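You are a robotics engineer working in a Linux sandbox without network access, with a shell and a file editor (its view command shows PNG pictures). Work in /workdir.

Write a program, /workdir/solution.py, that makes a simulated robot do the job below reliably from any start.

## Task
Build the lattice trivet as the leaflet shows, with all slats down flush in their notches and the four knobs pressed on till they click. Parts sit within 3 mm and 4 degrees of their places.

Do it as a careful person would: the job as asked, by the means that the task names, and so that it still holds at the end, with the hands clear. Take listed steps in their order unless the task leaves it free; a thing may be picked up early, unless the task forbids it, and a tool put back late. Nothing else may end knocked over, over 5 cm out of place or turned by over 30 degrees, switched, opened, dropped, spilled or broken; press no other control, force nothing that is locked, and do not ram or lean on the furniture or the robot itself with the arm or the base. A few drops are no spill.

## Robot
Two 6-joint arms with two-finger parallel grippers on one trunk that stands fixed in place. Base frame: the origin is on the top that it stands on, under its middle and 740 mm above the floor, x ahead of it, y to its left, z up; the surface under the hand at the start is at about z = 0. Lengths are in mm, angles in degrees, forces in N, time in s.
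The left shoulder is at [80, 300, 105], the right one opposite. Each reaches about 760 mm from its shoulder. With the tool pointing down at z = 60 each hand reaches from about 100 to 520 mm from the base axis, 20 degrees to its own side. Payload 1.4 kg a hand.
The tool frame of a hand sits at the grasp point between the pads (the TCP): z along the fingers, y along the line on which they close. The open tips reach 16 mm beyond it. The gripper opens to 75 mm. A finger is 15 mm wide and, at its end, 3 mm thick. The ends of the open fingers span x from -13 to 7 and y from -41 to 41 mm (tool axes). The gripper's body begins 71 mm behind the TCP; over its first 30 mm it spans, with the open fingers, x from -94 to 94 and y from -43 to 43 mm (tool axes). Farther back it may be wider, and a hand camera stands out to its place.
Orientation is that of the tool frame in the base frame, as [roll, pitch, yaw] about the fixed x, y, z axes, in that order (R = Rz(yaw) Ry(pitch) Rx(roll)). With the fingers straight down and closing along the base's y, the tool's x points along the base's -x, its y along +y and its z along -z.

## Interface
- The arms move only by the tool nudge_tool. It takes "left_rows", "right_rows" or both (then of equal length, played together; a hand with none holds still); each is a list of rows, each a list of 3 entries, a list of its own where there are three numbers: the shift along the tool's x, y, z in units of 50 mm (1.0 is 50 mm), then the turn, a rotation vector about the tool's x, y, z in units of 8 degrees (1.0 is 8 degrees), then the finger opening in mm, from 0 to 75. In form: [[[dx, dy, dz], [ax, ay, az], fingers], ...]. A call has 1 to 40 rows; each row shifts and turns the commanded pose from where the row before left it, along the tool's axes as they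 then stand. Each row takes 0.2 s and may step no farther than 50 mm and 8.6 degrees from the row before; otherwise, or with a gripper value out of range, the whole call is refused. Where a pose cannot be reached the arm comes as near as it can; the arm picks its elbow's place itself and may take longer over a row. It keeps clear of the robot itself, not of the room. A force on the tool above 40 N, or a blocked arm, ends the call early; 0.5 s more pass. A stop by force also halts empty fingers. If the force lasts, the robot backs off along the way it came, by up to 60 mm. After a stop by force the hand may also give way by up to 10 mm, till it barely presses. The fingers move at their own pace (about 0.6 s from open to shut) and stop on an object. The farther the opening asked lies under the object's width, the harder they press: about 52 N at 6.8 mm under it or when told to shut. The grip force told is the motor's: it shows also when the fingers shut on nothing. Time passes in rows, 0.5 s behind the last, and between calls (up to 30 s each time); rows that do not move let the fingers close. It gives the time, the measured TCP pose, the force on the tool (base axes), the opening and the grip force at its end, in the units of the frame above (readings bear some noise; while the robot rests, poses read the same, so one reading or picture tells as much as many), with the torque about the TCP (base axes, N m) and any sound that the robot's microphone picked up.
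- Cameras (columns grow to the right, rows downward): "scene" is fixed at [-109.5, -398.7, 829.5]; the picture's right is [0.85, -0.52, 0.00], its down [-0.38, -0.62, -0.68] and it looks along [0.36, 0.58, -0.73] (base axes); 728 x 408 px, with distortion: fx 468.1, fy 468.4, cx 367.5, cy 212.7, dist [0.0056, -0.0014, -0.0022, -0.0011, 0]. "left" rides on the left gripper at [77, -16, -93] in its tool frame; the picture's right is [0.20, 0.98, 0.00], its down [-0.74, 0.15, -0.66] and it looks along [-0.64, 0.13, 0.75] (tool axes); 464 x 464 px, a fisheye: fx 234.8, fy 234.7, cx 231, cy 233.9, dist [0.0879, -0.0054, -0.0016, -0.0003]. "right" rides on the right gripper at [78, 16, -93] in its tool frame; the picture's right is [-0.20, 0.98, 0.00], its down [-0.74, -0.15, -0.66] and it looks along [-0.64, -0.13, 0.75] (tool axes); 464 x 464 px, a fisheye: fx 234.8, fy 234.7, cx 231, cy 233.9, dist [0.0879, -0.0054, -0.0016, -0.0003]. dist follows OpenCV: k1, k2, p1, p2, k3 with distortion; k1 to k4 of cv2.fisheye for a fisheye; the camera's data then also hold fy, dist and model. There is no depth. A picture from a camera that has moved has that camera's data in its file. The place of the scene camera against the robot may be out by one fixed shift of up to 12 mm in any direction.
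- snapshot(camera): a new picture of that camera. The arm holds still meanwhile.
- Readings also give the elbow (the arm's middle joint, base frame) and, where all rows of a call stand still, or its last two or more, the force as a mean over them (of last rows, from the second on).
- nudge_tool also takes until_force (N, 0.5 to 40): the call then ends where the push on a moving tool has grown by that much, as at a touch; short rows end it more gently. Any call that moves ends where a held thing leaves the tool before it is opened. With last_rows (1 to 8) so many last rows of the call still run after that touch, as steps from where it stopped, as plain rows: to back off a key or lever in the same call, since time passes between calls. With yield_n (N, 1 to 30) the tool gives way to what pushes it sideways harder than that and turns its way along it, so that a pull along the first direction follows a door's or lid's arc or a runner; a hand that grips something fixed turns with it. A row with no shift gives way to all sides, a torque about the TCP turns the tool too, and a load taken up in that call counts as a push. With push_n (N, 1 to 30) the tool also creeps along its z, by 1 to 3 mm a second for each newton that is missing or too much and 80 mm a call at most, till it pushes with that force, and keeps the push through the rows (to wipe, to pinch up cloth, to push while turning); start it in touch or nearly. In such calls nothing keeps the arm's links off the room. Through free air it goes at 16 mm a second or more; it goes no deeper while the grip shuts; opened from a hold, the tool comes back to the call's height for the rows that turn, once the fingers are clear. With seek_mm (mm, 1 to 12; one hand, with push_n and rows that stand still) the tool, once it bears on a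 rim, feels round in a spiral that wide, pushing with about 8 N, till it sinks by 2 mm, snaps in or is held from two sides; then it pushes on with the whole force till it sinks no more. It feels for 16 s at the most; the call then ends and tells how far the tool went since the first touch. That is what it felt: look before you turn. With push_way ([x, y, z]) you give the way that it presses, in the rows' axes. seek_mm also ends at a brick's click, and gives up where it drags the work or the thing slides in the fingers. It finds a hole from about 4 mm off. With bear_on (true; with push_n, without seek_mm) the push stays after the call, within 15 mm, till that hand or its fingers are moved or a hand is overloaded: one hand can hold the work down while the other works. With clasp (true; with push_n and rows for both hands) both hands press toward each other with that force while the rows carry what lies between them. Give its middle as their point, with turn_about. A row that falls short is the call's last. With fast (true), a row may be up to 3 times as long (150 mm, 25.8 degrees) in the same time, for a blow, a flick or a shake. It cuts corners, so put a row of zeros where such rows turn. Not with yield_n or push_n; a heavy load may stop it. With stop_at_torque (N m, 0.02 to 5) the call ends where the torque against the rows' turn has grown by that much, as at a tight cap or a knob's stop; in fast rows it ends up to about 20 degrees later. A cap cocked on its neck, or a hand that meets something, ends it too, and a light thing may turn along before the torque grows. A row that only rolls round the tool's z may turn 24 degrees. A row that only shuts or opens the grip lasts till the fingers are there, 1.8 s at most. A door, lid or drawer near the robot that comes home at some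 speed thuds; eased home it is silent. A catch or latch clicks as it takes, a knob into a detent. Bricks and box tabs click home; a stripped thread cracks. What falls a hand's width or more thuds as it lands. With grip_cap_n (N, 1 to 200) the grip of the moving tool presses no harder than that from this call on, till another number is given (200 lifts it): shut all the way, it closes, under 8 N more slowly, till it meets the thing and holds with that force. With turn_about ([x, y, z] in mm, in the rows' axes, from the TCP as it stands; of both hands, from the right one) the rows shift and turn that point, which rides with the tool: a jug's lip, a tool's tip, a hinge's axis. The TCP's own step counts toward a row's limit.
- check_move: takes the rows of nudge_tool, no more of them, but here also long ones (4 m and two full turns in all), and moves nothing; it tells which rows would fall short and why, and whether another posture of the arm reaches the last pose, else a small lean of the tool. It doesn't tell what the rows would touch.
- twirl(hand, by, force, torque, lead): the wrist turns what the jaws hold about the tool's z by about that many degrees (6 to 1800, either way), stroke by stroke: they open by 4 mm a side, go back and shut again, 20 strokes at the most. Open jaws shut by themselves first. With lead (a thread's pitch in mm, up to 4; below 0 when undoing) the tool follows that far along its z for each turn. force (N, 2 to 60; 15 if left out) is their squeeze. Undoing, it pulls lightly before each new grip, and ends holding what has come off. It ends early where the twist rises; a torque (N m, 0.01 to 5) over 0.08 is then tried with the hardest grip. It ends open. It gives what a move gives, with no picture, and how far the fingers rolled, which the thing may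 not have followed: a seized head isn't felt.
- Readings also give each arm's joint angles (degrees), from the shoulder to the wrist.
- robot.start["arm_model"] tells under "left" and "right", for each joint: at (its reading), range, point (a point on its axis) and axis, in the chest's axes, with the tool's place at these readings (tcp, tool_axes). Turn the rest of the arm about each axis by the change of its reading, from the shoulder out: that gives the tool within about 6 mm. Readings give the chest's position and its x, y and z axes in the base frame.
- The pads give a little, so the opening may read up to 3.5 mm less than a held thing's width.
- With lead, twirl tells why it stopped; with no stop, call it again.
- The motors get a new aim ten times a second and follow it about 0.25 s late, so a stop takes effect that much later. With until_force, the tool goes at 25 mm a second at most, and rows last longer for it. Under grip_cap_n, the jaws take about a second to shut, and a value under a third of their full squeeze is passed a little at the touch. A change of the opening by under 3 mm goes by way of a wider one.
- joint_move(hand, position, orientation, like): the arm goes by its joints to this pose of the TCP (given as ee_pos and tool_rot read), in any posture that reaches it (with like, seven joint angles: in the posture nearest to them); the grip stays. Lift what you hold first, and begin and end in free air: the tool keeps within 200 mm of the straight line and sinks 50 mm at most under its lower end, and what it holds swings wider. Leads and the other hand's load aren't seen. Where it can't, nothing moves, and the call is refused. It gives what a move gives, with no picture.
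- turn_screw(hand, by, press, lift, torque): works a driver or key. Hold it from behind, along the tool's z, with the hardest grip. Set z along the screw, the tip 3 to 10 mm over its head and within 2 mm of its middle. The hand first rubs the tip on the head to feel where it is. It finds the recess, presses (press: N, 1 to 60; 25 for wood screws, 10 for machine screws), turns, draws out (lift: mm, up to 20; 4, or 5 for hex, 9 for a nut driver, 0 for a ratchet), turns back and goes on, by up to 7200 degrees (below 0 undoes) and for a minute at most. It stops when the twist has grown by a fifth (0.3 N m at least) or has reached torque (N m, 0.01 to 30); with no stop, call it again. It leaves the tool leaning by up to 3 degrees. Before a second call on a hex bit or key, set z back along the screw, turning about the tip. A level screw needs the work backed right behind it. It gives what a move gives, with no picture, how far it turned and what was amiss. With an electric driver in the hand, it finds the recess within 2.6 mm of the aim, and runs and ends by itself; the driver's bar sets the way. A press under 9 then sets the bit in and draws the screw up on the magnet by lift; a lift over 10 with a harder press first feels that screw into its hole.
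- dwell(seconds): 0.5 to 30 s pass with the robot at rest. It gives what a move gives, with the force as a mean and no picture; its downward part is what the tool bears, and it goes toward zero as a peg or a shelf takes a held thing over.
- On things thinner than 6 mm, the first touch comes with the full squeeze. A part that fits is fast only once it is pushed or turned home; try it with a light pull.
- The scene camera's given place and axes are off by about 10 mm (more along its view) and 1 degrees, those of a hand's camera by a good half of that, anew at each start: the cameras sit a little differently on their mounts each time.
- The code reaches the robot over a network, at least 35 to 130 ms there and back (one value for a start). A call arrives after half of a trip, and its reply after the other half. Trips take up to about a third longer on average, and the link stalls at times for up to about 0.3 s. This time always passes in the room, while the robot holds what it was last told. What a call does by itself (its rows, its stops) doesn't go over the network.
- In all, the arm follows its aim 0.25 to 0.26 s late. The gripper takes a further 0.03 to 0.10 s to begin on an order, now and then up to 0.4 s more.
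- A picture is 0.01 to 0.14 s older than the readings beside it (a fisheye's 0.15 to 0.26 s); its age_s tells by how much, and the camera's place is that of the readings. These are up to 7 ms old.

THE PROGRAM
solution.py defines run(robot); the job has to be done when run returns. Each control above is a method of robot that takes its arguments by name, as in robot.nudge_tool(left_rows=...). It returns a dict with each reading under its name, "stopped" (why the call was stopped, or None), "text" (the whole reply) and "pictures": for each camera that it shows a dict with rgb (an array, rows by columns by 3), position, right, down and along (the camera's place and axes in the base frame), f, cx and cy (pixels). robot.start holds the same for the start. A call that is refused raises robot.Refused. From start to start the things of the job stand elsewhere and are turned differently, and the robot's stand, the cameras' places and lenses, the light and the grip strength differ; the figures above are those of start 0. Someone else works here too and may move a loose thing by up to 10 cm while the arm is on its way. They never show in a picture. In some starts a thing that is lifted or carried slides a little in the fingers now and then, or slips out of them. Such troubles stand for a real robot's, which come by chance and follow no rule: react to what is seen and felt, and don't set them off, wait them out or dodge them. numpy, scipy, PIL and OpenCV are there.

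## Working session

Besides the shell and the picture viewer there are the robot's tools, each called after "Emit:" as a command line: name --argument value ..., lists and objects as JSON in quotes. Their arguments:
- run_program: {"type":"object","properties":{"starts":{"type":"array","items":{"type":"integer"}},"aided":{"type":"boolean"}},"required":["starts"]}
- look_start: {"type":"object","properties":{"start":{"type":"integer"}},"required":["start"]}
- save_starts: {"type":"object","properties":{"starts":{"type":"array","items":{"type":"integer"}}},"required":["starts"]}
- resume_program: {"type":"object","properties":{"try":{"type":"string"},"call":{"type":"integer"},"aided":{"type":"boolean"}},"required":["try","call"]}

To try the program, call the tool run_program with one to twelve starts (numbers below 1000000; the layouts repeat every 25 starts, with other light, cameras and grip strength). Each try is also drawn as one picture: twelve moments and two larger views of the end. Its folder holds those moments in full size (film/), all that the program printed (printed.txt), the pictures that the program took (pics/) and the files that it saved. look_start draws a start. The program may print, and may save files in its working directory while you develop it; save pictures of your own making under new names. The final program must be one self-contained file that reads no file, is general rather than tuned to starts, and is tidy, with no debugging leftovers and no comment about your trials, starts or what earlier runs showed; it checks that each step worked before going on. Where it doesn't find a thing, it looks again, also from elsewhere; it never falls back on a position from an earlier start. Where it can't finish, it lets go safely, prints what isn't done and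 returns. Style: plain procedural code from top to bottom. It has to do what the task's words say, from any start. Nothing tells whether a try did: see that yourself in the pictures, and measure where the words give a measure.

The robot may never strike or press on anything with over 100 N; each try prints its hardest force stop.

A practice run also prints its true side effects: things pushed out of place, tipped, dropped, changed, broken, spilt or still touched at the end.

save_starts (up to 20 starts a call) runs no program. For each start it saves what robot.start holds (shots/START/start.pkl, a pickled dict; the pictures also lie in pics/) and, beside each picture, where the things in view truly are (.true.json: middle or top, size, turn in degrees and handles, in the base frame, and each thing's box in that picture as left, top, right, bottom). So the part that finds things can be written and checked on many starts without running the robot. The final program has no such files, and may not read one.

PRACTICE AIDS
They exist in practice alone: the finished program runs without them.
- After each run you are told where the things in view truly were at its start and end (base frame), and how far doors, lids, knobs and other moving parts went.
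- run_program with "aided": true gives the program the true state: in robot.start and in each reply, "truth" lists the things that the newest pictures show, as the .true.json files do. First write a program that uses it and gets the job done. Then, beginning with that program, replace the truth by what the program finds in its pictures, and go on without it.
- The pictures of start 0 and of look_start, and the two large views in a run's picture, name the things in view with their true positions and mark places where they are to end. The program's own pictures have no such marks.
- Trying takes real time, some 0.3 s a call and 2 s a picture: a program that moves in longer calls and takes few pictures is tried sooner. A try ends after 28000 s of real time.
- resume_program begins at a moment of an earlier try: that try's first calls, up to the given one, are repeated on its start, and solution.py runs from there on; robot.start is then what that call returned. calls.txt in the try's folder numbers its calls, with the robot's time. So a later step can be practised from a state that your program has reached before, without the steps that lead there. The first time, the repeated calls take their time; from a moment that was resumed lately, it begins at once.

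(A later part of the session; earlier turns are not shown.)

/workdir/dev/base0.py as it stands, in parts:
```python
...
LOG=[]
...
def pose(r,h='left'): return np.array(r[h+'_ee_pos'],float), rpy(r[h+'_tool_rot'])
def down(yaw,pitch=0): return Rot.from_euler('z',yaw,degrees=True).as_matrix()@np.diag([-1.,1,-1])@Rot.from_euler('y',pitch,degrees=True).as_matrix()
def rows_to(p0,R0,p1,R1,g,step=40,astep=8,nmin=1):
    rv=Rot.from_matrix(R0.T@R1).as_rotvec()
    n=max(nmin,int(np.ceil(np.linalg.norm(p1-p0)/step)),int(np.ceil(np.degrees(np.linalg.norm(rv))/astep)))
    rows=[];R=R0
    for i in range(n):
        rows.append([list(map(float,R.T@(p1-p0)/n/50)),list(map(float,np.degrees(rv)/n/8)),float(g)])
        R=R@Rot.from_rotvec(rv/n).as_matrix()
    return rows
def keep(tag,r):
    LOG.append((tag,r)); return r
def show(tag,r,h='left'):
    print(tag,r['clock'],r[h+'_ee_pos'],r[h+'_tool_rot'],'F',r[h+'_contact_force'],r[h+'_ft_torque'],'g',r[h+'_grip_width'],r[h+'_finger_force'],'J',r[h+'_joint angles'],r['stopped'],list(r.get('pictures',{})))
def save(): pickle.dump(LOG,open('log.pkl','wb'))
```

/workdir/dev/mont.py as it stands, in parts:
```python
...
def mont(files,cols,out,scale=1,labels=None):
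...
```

View /workdir/dev/a.png

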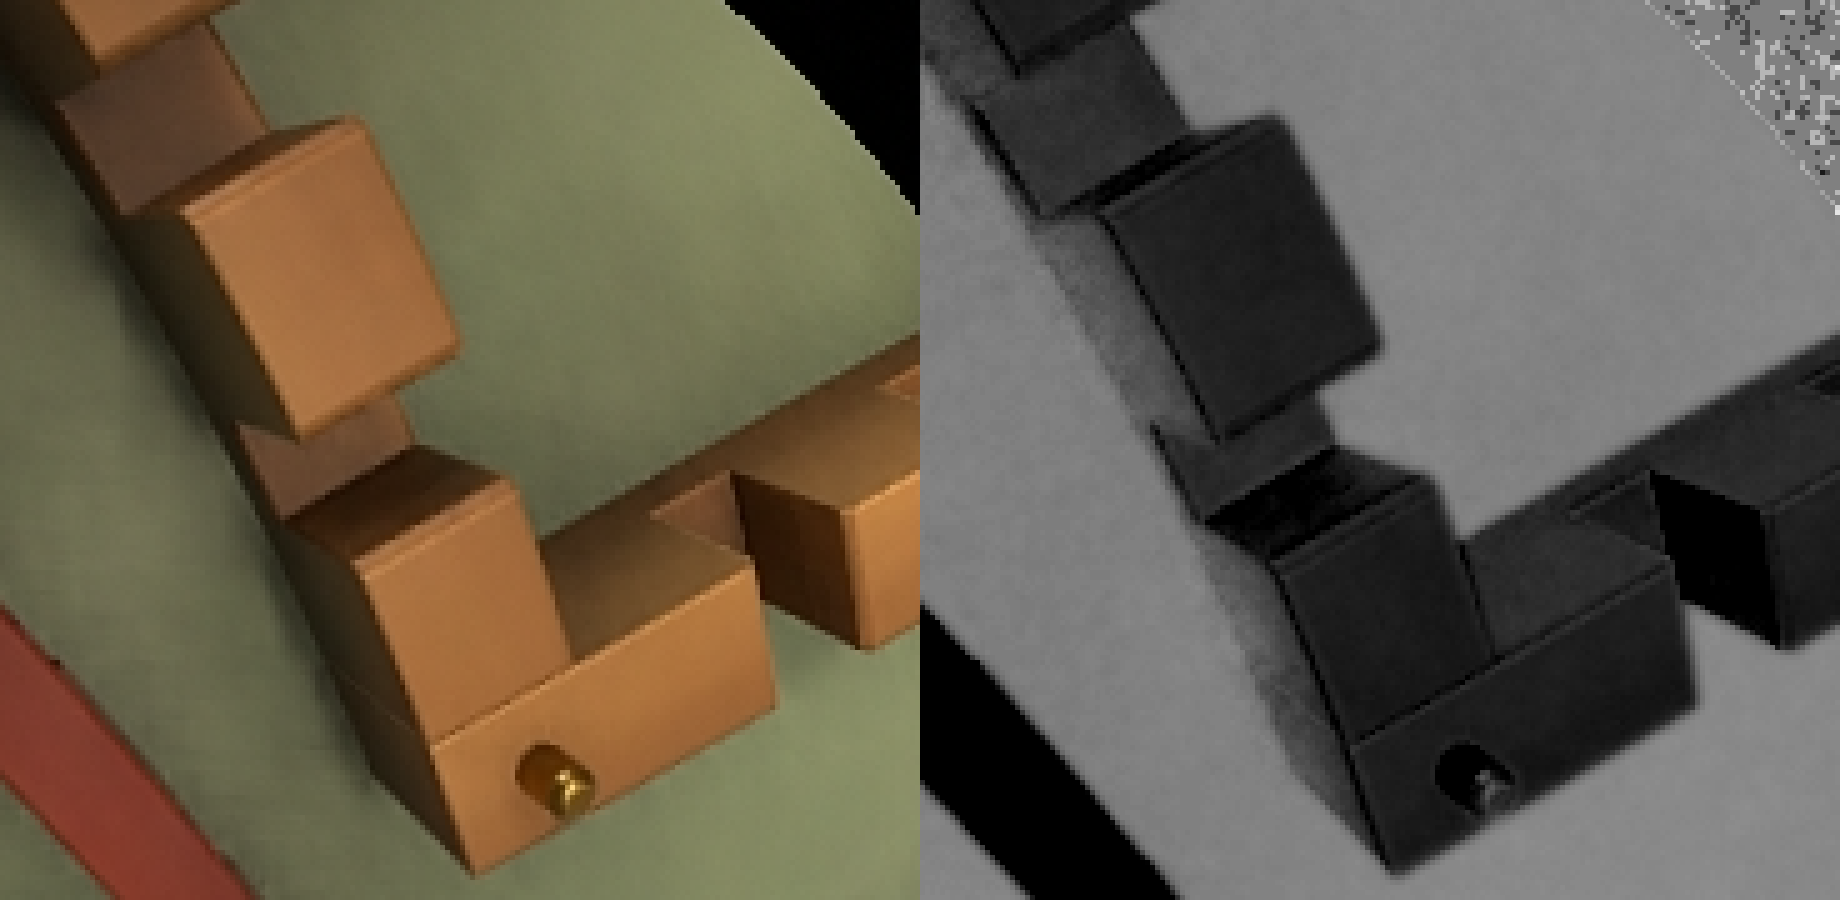

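```bash
cd /workdir; cat > dev/v0.py <<'E'
import numpy as np, cv2, pickle
from scipy.spatial.transform import Rotation as Rot
from scipy.ndimage import map_coordinates
from scipy.optimize import least_squares
np.set_printoptions(precision=2, suppress=True, linewidth=200)
def T_of(R,p):
    T=np.eye(4);T[:3,:3]=R;T[:3,3]=p;return T
def inv(T): return T_of(T[:3,:3].T,-T[:3,:3].T@T[:3,3])
def ap(T,P): return np.asarray(P,float)@T[:3,:3].T+T[:3,3]
def expT(v): return T_of(Rot.from_rotvec(np.radians(v[3:6])).as_matrix(),v[:3])
def logT(T): return np.r_[T[:3,3],np.degrees(Rot.from_matrix(T[:3,:3]).as_rotvec())]
def flat(x,y,yaw,z=0): return expT(np.array([x,y,z,0,0,yaw],float))
def camT(pic):
    R=np.array([pic['right'],pic['down'],pic['along']]).T
    return T_of(Rot.from_matrix(R).as_matrix(),pic['position'])
def project(pic,P):
    d=pic['dist']
    if pic['model']=='fisheye':
        r=np.hypot(P[...,0],P[...,1])+1e-9; t=np.arctan2(r,P[...,2]); t=np.minimum(t,1.5); t2=t*t
        s=t*(1+t2*(d[0]+t2*(d[1]+t2*(d[2]+t2*d[3]))))/r
        x,y=P[...,0]*s,P[...,1]*s
    else:
        z=np.maximum(P[...,2],1); a,b=P[...,0]/z,P[...,1]/z; r2=np.minimum(a*a+b*b,2)
        k=1+r2*(d[0]+r2*(d[1]+r2*d[4]))
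        x=a*k+2*d[2]*a*b+d[3]*(r2+2*a*a); y=b*k+d[2]*(r2+2*b*b)+2*d[3]*a*b
    return np.stack([pic['cx']+pic['f']*x,pic['cy']+pic['fy']*y],-1)
def bar(L,w,H,notches,nw,floor,ch,nseg=None):
    """along x, notches open upward. returns segments, boxes, kinds"""
    prof=[(-L/2,0),(-L/2,H)]; boxes=[[-L/2,-w/2,0,L/2,w/2,floor]]; x0=-L/2
    for c in notches:
        prof+=[(c-nw/2-ch,H),(c-nw/2,H-ch),(c-nw/2,floor),(c+nw/2,floor),(c+nw/2,H-ch),(c+nw/2+ch,H)]
        boxes+=[[x0,-w/2,0,c-nw/2,w/2,H-ch],[x0+(ch if x0>-L/2 else 0),-w/2,0,c-nw/2-ch,w/2,H]]; x0=c+nw/2
    boxes+=[[x0,-w/2,0,L/2,w/2,H-ch],[x0+ch,-w/2,0,L/2,w/2,H]]
    prof+=[(L/2,H),(L/2,0)]
    segs=[]
    for i,(x,z) in enumerate(prof):
        x2,z2=prof[(i+1)%len(prof)]
        segs.append([[x,-w/2,z],[x,w/2,z]])
        for y in(-w/2,w/2): segs.append([[x,y,z],[x2,y,z2]])
    return np.array(segs,float),np.array(boxes,float)
def place(part,T):
    s,b=part; c=ap(T,b.reshape(-1,2,3)); return ap(T,s),np.hstack([c.min(1),c.max(1)])
def join(ps): return np.vstack([p[0] for p in ps]),np.vstack([p[1] for p in ps])
def frame_model(g):
    ps=[]
    for s in(-1,1):
        ps.append(place(bar(g['L'],g['w'],g['H'],g['px']*np.arange(-2,3),g['nw'],g['fl'],g['ch']),flat(0,s*(g['W']-g['w'])/2,0)))
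        ps.append(place(bar(g['W']-2*g['w'],g['w'],g['H'],g['py']*np.arange(-1.5,2),g['nw'],g['fl'],g['ch']),flat(s*(g['L']-g['w'])/2,0,90)))
    return join(ps)
def hidden(P,eye,boxes,eps=0.15):
    d=eye-P; d=np.where(abs(d)<1e-9,1e-9,d)
    a=(boxes[None,:,:3]+eps-P[:,None])/d[:,None]; b=(boxes[None,:,3:]-eps-P[:,None])/d[:,None]
    t0=np.minimum(a,b).max(2); t1=np.maximum(a,b).min(2)
    return ((t1>t0)&(t1>0)&(t0<1)).any(1)
def sample(segs,step=2.5,margin=1.0):
    idx=[];ts=[]
    for i,(a,b) in enumerate(segs):
        l=np.linalg.norm(b-a)
        if l<2*margin+1: continue
        n=max(1,int((l-2*margin)/step)+1)
        t=(margin+(np.arange(n)+.5)/n*(l-2*margin))/l
        idx+=[i]*n; ts+=list(t)
    return np.array(idx),np.array(ts)
def pts(segs,idx,ts):
    a=segs[idx,0];b=segs[idx,1];d=b-a
    return a+d*ts[:,None],d/np.linalg.norm(d,axis=1)[:,None]
def draw(pic,uv,scale=2,col=(0,255,255),im=None):
    if im is None: im=cv2.resize(pic['rgb'][...,::-1].copy(),None,fx=scale,fy=scale,interpolation=cv2.INTER_CUBIC)
    for u,v in uv:
        x,y=int(round((u+.5)*scale-.5)),int(round((v+.5)*scale-.5))
        if 0<=x<im.shape[1] and 0<=y<im.shape[0]: im[y,x]=col; im[y,min(x+1,im.shape[1]-1)]=col
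    return im
G0=dict(L=250,W=200,w=16,H=26,px=36,py=36,nw=13.5,fl=6,ch=1.5)
E
cat > dev/t1.py <<'E'
import sys; sys.path.insert(0,'dev')
from v0 import *; from mont import mont
L=pickle.load(open('runs/004_start0/log.pkl','rb'))
pics=[r['pictures']['left'] for t,r in L if t=='s']
segs,boxes=frame_model(G0); idx,ts=sample(segs,1.5); P,D=pts(segs,idx,ts)
ims=[]
for k in [1,2,4,5]:
    pic=pics[k]; T=inv(camT(pic))@flat(246,233,-95)
    v=~hidden(P,inv(T)[:3,3],boxes)
    ims.append(draw(pic,project(pic,ap(T,P[v]))))
mont(ims,2,'dev/a.png')
E
python3 dev/t1.py
```

```text
(no output)
```

View /workdir/dev/a.png

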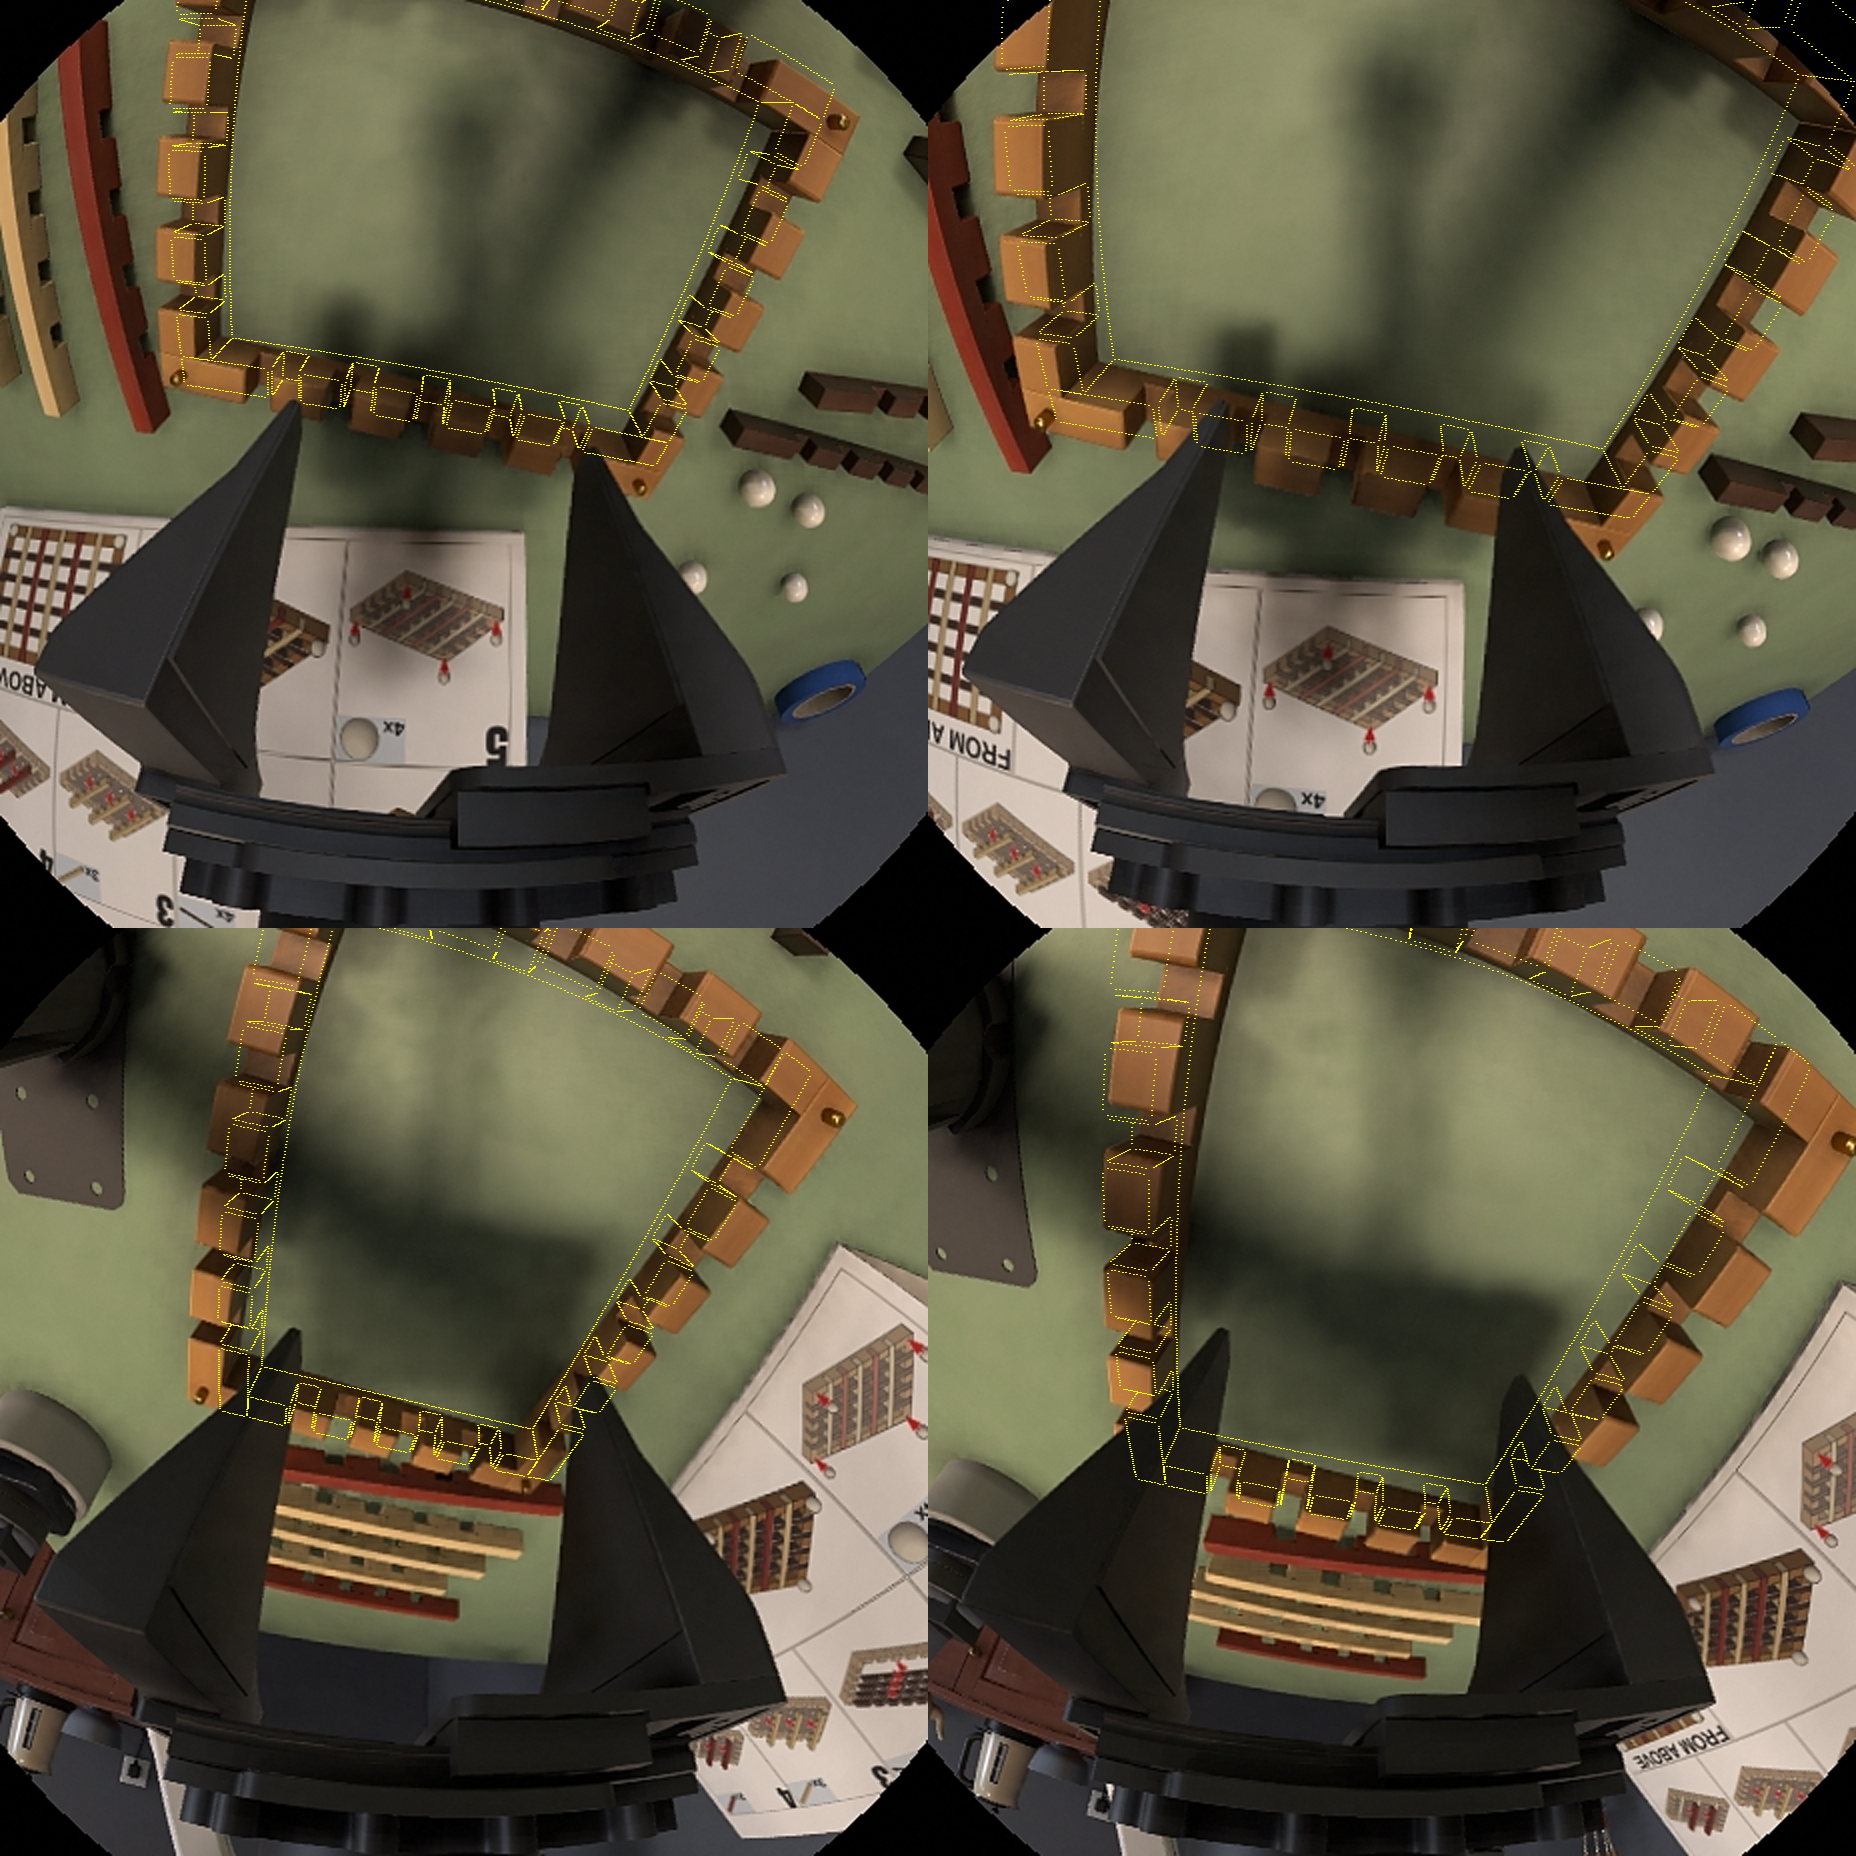

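```bash
cd /workdir; cat >> dev/v0.py <<'E'
def look_up(m,uv):
    return cv2.remap(m,uv[...,0].astype(np.float32),uv[...,1].astype(np.float32),cv2.INTER_LINEAR,borderValue=0)
def cem(score,sig,n=400,it=12,seed=0):
    rng=np.random.default_rng(seed); mu=np.zeros(len(sig)); C=np.diag(np.array(sig,float)**2)
    for i in range(it):
        X=rng.multivariate_normal(mu,C,n); s=score(X,i); e=X[np.argsort(-s)[:n//10]]
        C=0.7*np.cov((e-mu).T,bias=True)+0.7*np.outer(e.mean(0)-mu,e.mean(0)-mu)+0.3*C; mu=e.mean(0)
    return mu
def edges_near(img,uv,nrm,rad):
    s=np.arange(-rad-1,rad+1.01,0.5)
    q=uv[:,None]+nrm[:,None]*s[None,:,None]
    pr=look_up(img,q)
    g=np.linalg.norm(pr[:,2:]-pr[:,:-2],axis=2); s=s[1:-1]
    w=g*np.exp(-0.5*(s/(0.7*rad))**2)
    pk=np.zeros_like(g,bool); pk[:,1:-1]=(g[:,1:-1]>=g[:,2:])&(g[:,1:-1]>=g[:,:-2])
    k=np.clip(np.argmax(w*pk,1),1,len(s)-2); i=np.arange(len(k))
    a,b,c=g[i,k-1],g[i,k],g[i,k+1]
    return s[k]+0.5*np.clip(0.5*(a-c)/(a-2*b+c-1e-9),-1,1), b*pk[i,k]
def normals(pic,T,P,D):
    uv=project(pic,ap(T,P)); t=project(pic,ap(T,P+D*0.5))-uv; l=np.linalg.norm(t,axis=1)+1e-9
    return uv,np.c_[-t[:,1],t[:,0]]/l[:,None],l*2
E
cat > dev/t2.py <<'E'
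import sys; sys.path.insert(0,'dev')
from v0 import *; from mont import mont
L=pickle.load(open('runs/004_start0/log.pkl','rb'))
pics=[r['pictures']['left'] for t,r in L if t=='s']
stack=np.array([p['rgb'] for p in pics]).astype(np.float32)
fm=(stack.max(3).max(0)<95)|(stack.std(0).max(2)<9); fm=cv2.dilate(fm.astype(np.uint8),np.ones((7,7)))>0
valid=(~fm).astype(np.float32)
G0.update(px=38,py=38)
segs,boxes=frame_model(G0); idx,ts=sample(segs,2); P,D=pts(segs,idx,ts)
g=np.mgrid[-135:136:3.,-110:111:3.].reshape(2,-1).T
top=np.c_[g,np.full(len(g),25.5)]
ins=((top[:,None]>boxes[None,:,:3])&(top[:,None]<boxes[None,:,3:])).all(2).any(1)
use=[0,1,2,3,4,5,6,7,8]
Ts=[]
for k in use:
    pic=pics[k]; T0=inv(camT(pic))@flat(246,233,-95)
    f=pic['rgb'].astype(np.float32)+4; r=np.log(f[...,0]/f[...,1])
    m=(((r>0.2)&(r<0.65)).astype(np.float32)*2-1)*valid
    eye=inv(T0)[:3,3]
    ring=(abs(g[:,0])>95)|(abs(g[:,1])>70)
    out=ring&~ins&~hidden(top,top+(top-eye)*.5,boxes) if False else None
    d=top-eye; gp=top+d*(-25.5/d[:,2:]); out=ring&~hidden(gp,eye,boxes)
    Q=np.vstack([top[ins],top[out]])[::2]; w=np.r_[np.ones(ins.sum()),-np.ones(out.sum())*.5][::2]
    Qc=ap(T0,Q); ms=[cv2.GaussianBlur(m,(0,0),s) for s in (5,3,1.5)]
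    def score(X,i):
        R=Rot.from_rotvec(np.radians(X[:,3:])).as_matrix()
        uv=project(pic,np.einsum('nij,kj->nki',R,Qc)+X[:,None,:3])
        return look_up(ms[min(2,i//5)],uv)@w
    T=expT(cem(score,[8,8,8,3,3,3],it=16))@T0; Ts.append(T)
names=['w','H','px','py','nw','fl','ch']; g=dict(G0)
imgs=[cv2.GaussianBlur(pics[k]['rgb'].astype(np.float32),(0,0),0.6) for k in use]
for it,rad in enumerate([6,5,4,3,3,2,2,2,1.5,1.5]):
    segs,boxes=frame_model(g); P,D=pts(segs,idx,ts); obs=[]
    for j,k in enumerate(use):
        T=Ts[j]; v=~hidden(P,inv(T)[:3,3],boxes); uv,n,l=normals(pics[k],T,P,D)
        v&=(look_up(valid,uv[None])[0]>.99)&(l>.4)
        v=np.where(v)[0]; s,st=edges_near(imgs[j],uv[v],n[v],rad); ok=st>8
        obs.append((v[ok],uv[v][ok]+n[v][ok]*s[ok,None],n[v][ok],np.minimum(st[ok]/30,1)))
    def res(x):
        gg=dict(g); gg.update(zip(names,x[:len(names)])); P,_=pts(frame_model(gg)[0],idx,ts); o=[]
        for j,k in enumerate(use):
            v,q,n,w=obs[j]; T=expT(x[len(names)+6*j:][:6])@Ts[j]
            o.append(((project(pics[k],ap(T,P[v]))-q)*n).sum(1)*w)
        return np.concatenate(o)
    x=least_squares(res,np.r_[[g[n] for n in names],np.zeros(6*len(use))],loss='cauchy',f_scale=rad/5,max_nfev=8).x
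    g.update(zip(names,x[:len(names)])); Ts=[expT(x[len(names)+6*j:][:6])@Ts[j] for j in range(len(use))]
    print({k:round(float(v),2) for k,v in g.items()},np.median(abs(res(x))))
ims=[]
segs,boxes=frame_model(g); P,D=pts(segs,idx,ts)
for j,k in enumerate(use):
    T=Ts[j]; v=~hidden(P,inv(T)[:3,3],boxes)
    print(logT(inv(camT(pics[k]))@flat(246,233,-95)@inv(T)))
    if k in(2,5,7,8): ims.append(draw(pics[k],project(pics[k],ap(T,P[v]))))
mont(ims,2,'dev/a.png')
pickle.dump((use,Ts,g),open('dev/fit0.pkl','wb'))
E
time python3 dev/t2.py
```

```text
{'L': 250.0, 'W': 200.0, 'w': 17.88, 'H': 27.72, 'px': 37.95, 'py': 35.96, 'nw': 12.79, 'fl': 7.82, 'ch': 0.32} 1.1885281419012497
{'L': 250.0, 'W': 200.0, 'w': 17.95, 'H': 27.75, 'px': 37.94, 'py': 35.8, 'nw': 12.76, 'fl': 7.88, 'ch': 0.16} 0.24141979193146723
{'L': 250.0, 'W': 200.0, 'w': 17.96, 'H': 27.75, 'px': 37.94, 'py': 35.8, 'nw': 12.74, 'fl': 7.89, 'ch': 0.14} 0.21845326555952496
{'L': 250.0, 'W': 200.0, 'w': 17.98, 'H': 27.74, 'px': 37.92, 'py': 35.82, 'nw': 12.71, 'fl': 7.89, 'ch': 0.12} 0.2037535601838003
{'L': 250.0, 'W': 200.0, 'w': 17.98, 'H': 27.74, 'px': 37.92, 'py': 35.82, 'nw': 12.7, 'fl': 7.89, 'ch': 0.11} 0.20305964364703522
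{'L': 250.0, 'W': 200.0, 'w': 18.01, 'H': 27.73, 'px': 37.91, 'py': 35.84, 'nw': 12.66, 'fl': 7.88, 'ch': 0.09} 0.1890754662994805
{'L': 250.0, 'W': 200.0, 'w': 18.01, 'H': 27.73, 'px': 37.91, 'py': 35.84, 'nw': 12.66, 'fl': 7.89, 'ch': 0.08} 0.18734526976178714
{'L': 250.0, 'W': 200.0, 'w': 18.01, 'H': 27.74, 'px': 37.91, 'py': 35.84, 'nw': 12.66, 'fl': 7.89, 'ch': 0.08} 0.18767016661732577
{'L': 250.0, 'W': 200.0, 'w': 18.03, 'H': 27.73, 'px': 37.9, 'py': 35.86, 'nw': 12.64, 'fl': 7.87, 'ch': 0.07} 0.17810520971166072
{'L': 250.0, 'W': 200.0, 'w': 18.03, 'H': 27.74, 'px': 37.9, 'py': 35.86, 'nw': 12.64, 'fl': 7.87, 'ch': 0.07} 0.17627429099005035
[ 3.09 -3.15 14.77 -0.34  0.38 -3.74]
[ 3.69 -5.51  8.59  1.22  0.89 -3.54]
[ 3.5  -4.17  3.14  2.01  1.56 -3.47]
[ 1.99 -5.54  9.01  1.77  1.2  -3.58]
[ -5.67 -12.07  13.52  -2.2    3.06  -4.63]
[ -6.97 -12.18   8.07  -0.92   1.26  -4.43]
[ -0.58 -15.07   8.84  -0.94   0.26  -2.75]
[-0.26 -0.32 10.71  1.86  0.35 -1.58]
[-3.94 -4.89 11.51 -0.3   2.7  -6.29]
real	1m0.558s
user	1m22.927s
sys	0m5.493s
```

View /workdir/dev/a.png

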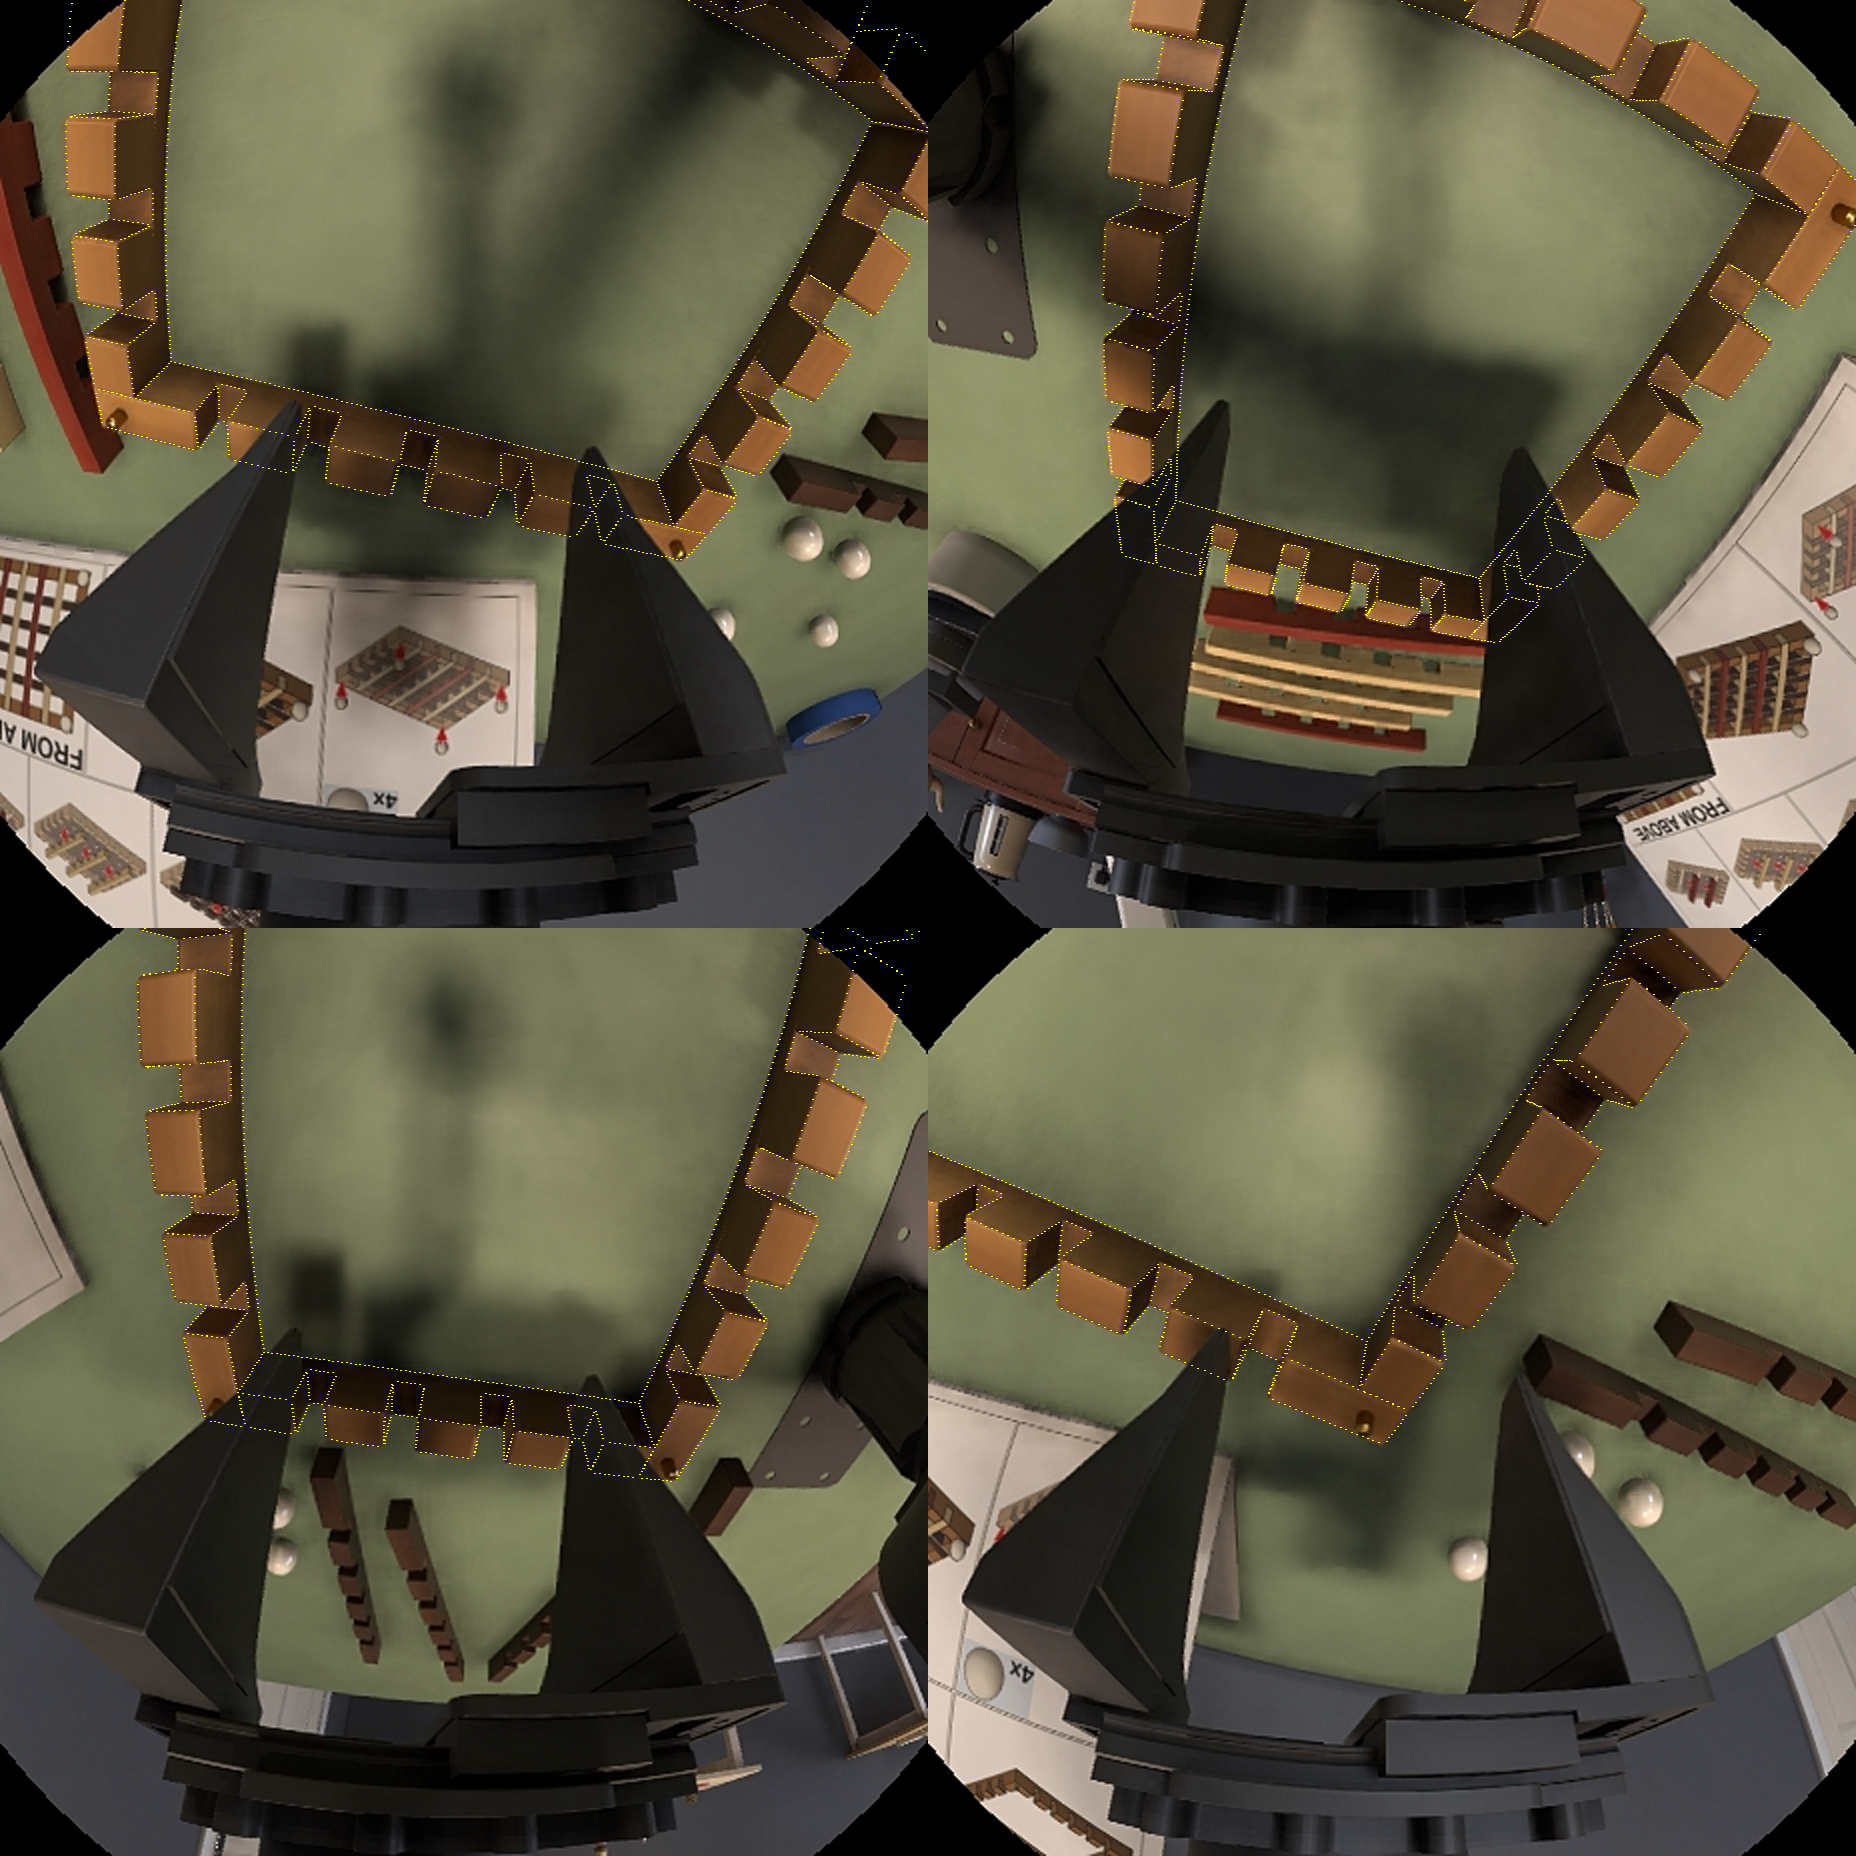

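```bash
cd /workdir; cat dev/base0.py > solution.py; cat >> solution.py <<'E'
def run(robot):
    r=robot.start; keep('start',r)
    C=[np.array(pose(r)[0]),pose(r)[1]]
    def go(p,R,g=75,pic=True,tag='',**k):
        p=np.array(p,float)
        r=robot.nudge_tool(left_rows=rows_to(C[0],C[1],p,R,g,**k)); C[:]=[p,R]
        r['cmd']=(p.copy(),R.copy()); keep('m',r)
        pp,RR=pose(r)
        print(tag,r['clock'],'cmd',p,'err',pp-p,np.degrees(Rot.from_matrix(RR@R.T).as_rotvec()),'F',r['left_contact_force'],'J',r['left_joint angles'],r['stopped'])
        if pic: keep('s',robot.snapshot(camera='left'))
        return r
    go([300,250,130],down(-30))
    p0=np.array([264,231,70.]); R0=down(-95)
    go(p0,R0)
    r=robot.dwell(seconds=1.5); show('dwell',r); keep('d',r); keep('s',robot.snapshot(camera='left'))
    for ax in range(3):
        for d in [1,2,3,4,6,8,10,12,10,8,6,4,2,0,-2,-4,-6,-4,-2,0]:
            p=p0.copy(); p[ax]+=d
            go(p,R0,pic=d in(12,6,0,-6),tag='ax%d'%ax)
    for a in [.5,1,1.5,2,3,4,3,2,1,0,-1,-2,-3,-4,-2,0]:
        go(p0,down(-95+a),pic=a in(4,2,0,-2,-4),tag='yaw%s'%a)
    for a in [1,2,3,4,3,2,1,0,-1,-2,-3,-4,-2,0]:
        go(p0,down(-95,a),pic=a in(4,0,-4),tag='pitch%s'%a)
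    for g in [50,30,20,12,0]: go(p0,R0,g=g,nmin=3,tag='g%d'%g)
    go(p0,R0,g=30)
    for yaw in [-90,-45,0,45,90]:
      for t in [[181,223,30],[160,260,40],[143,340,45],[143,300,45],[170,300,45],[200,300,45],[500,300,15],[540,300,15],[560,300,15],[580,300,15],[600,300,15]]:
        p,R=pose(LOG[-1][1])
        rv=np.degrees(Rot.from_matrix(C[1].T@down(yaw)).as_rotvec())
        rows=rows_to(C[0],C[1],np.array([300,280,80.]),down(yaw/2-45),30,step=400,astep=100)+rows_to(np.array([300,280,80.]),down(yaw/2-45),np.array(t,float),down(yaw),30,step=400,astep=100)
        try: print(yaw,t,robot.check_move(left_rows=rows)['text'][:400].replace('\n',' | '))
        except robot.Refused as e: print('refused',e)
    save()
E
```

```text
(no output)
```

Emit:
run_program --starts '[0]'

```text
start 0: the program crashed; ended at 98 s after 138 calls; force stops 0; side effects: none; picture: runs/005_start0/film.png
truly, at the start (base frame, mm): trivet frame middle [246.0, 233.0, 18.0], turned -95.0 degrees; long slat middle [111.0, 503.0, 10.0], turned -90.0 degrees; long slat middle [175.0, 542.0, 10.0], turned -104.0 degrees; long slat middle [259.0, 546.0, 10.0], turned -80.0 degrees; long slat middle [313.0, 512.0, 10.0], turned -90.0 degrees; short slat middle [238.0, -76.0, 10.0], turned -3.0 degrees; short slat middle [272.0, 66.0, 10.0], turned 6.0 degrees; short slat middle [272.0, 12.0, 10.0], turned -1.0 degrees; short slat middle [272.0, -138.0, 10.0], turned -4.0 degrees; short slat middle [258.0, -28.0, 10.0], turned -5.0 degrees; corner knob middle [435.0, 531.0, 11.0], turned 125.0 degrees; corner knob middle [434.0, 429.0, 11.0], turned 57.0 degrees; corner knob middle [359.0, 482.0, 11.0], turned 67.0 degrees; corner knob middle [349.0, 429.0, 11.0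], turned 111.0 degrees; tall glass middle [618.0, -279.0, 75.0], turned -70.0 degrees; leaflet middle [548.0, 110.0, 133.0], turned -80.0 degrees
truly, at the end (base frame, mm): trivet frame middle [246.0, 233.0, 18.0], turned -95.0 degrees; long slat middle [175.0, 542.0, 10.0], turned -104.0 degrees; long slat middle [259.0, 546.0, 10.0], turned -80.0 degrees; long slat middle [313.0, 512.0, 10.0], turned -90.0 degrees; short slat middle [238.0, -76.0, 10.0], turned -3.0 degrees; short slat middle [272.0, 66.0, 10.0], turned 6.0 degrees; short slat middle [272.0, 12.0, 10.0], turned -1.0 degrees; short slat middle [272.0, -138.0, 10.0], turned -4.0 degrees; short slat middle [258.0, -28.0, 10.0], turned -5.0 degrees; corner knob middle [359.0, 482.0, 11.0], turned 67.0 degrees; tall glass middle [618.0, -279.0, 75.0], turned -70.0 degrees; art brush middle [627.0, -261.0, 125.0], turned 25.0 degrees; art brush middle [631.0, -296.0, 126.0], turned -52.0 degrees; art brush middle [637.0, -269.0, 126.0], turned 28.0 degrees; art brush middle [638.0, -287.0, 126.0], turned -20.0 degrees; leaflet middle [548.0, 110.0, 133.0], turned -80.0 degrees
 err [-1.5  0.9 -3.4] [1.03 0.31 0.21] F [-1.2, -1.2, -2.1] J [30.6, -6.8, 0.0, 124.8, 63.2, 91.7, -64.2] None
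pitch0 82.7 cmd [264. 231.  70.] err [-1.4  1.3 -4.3] [1.25 0.6  0.41] F [0.1, -1.5, -0.5] J [29.8, -6.8, 0.0, 124.8, 63.2, 90.7, -64.8] None
pitch-1 83.8 cmd [264. 231.  70.] err [-1.   0.1 -2.7] [1.05 0.51 0.09] F [0.6, -2.0, -0.5] J [29.3, -7.4, 0.0, 124.8, 63.1, 89.7, -65.6] None
pitch-2 84.6 cmd [264. 231.  70.] err [-0.4  0.5 -1.6] [0.92 0.22 0.19] F [1.4, -1.0, 0.2] J [28.6, -8.0, 0.0, 124.8, 63.1, 88.9, -66.2] None
pitch-3 85.5 cmd [264. 231.  70.] err [-0.4  0.2 -1.7] [1.24 0.4  0.28] F [1.2, -1.8, 0.2] J [28.1, -8.2, 0.0, 124.8, 63.0, 88.2, -66.6] None
pitch-4 86.3 cmd [264. 231.  70.] err [-0.1 -0.5 -0.2] [1.01 0.11 0.09] F [1.6, -2.0, 0.1] J [27.4, -8.8, 0.0, 124.9, 63.0, 87.1, -67.5] None
pitch-2 87.3 cmd [264. 231.  70.] err [ 0.1 -1.3 -0.1] [-0.88  0.28 -0.31] F [1.0, -0.3, 1.1] J [27.7, -8.8, 0.0, 124.8, 63.0, 87.3, -67.6] None
pitch0 88.1 cmd [264. 231.  70.] err [-0.7 -1.2 -0.3] [-1.1  0.1 -0.2] F [-1.1, 1.9, -1.1] J [29.0, -8.3, 0.0, 124.8, 63.1, 89.0, -66.2] None
g50 89.7 cmd [264. 231.  70.] err [-0.4 -0.3 -0.4] [-0.7   0.06  0.  ] F [-2.4, 0.9, -0.7] J [29.0, -8.2, 0.0, 124.8, 63.1, 89.4, -66.0] None
g30 91.3 cmd [264. 231.  70.] err [-0.5 -0.4 -0.7] [-0.69  0.16 -0.  ] F [-1.3, 2.1, 0.2] J [29.1, -8.1, 0.0, 124.7, 63.2, 89.4, -65.9] None
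g20 93.3 cmd [264. 231.  70.] err [-0.3 -0.4 -0.7] [-0.69  0.16 -0.  ] F [-0.8, 0.3, 0.6] J [29.1, -8.1, 0.0, 124.7, 63.1, 89.4, -65.9] None
g12 94.9 cmd [264. 231.  70.] err [-0.2 -0.5 -0.7] [-0.69  0.16 -0.  ] F [-0.2, 1.4, -0.2] J [29.1, -8.1, 0.0, 124.7, 63.1, 89.4, -65.9] None
g0 96.5 cmd [264. 231.  70.] err [-0.3 -0.5 -0.7] [-0.7   0.06  0.  ] F [1.0, 0.4, -0.3] J [29.1, -8.1, 0.0, 124.8, 63.1, 89.4, -65.9] None
 97.7 cmd [264. 231.  70.] err [-0.3 -0.5 -0.7] [-0.69  0.16 -0.  ] F [-0.6, 0.3, -0.7] J [29.1, -8.1, 0.0, 124.7, 63.1, 89.4, -65.9] None
Traceback (most recent call last):
  File "solution.py", line 48, in run
    p,R=pose(LOG[-1][1])
        ~~~~^^^^^^^^^^^^
  File "solution.py", line 6, in pose
    def pose(r,h='left'): return np.array(r[h+'_ee_pos'],float), rpy(r[h+'_tool_rot'])
                                          ~^^^^^^^^^^^^^
KeyError: 'left_ee_pos'
```

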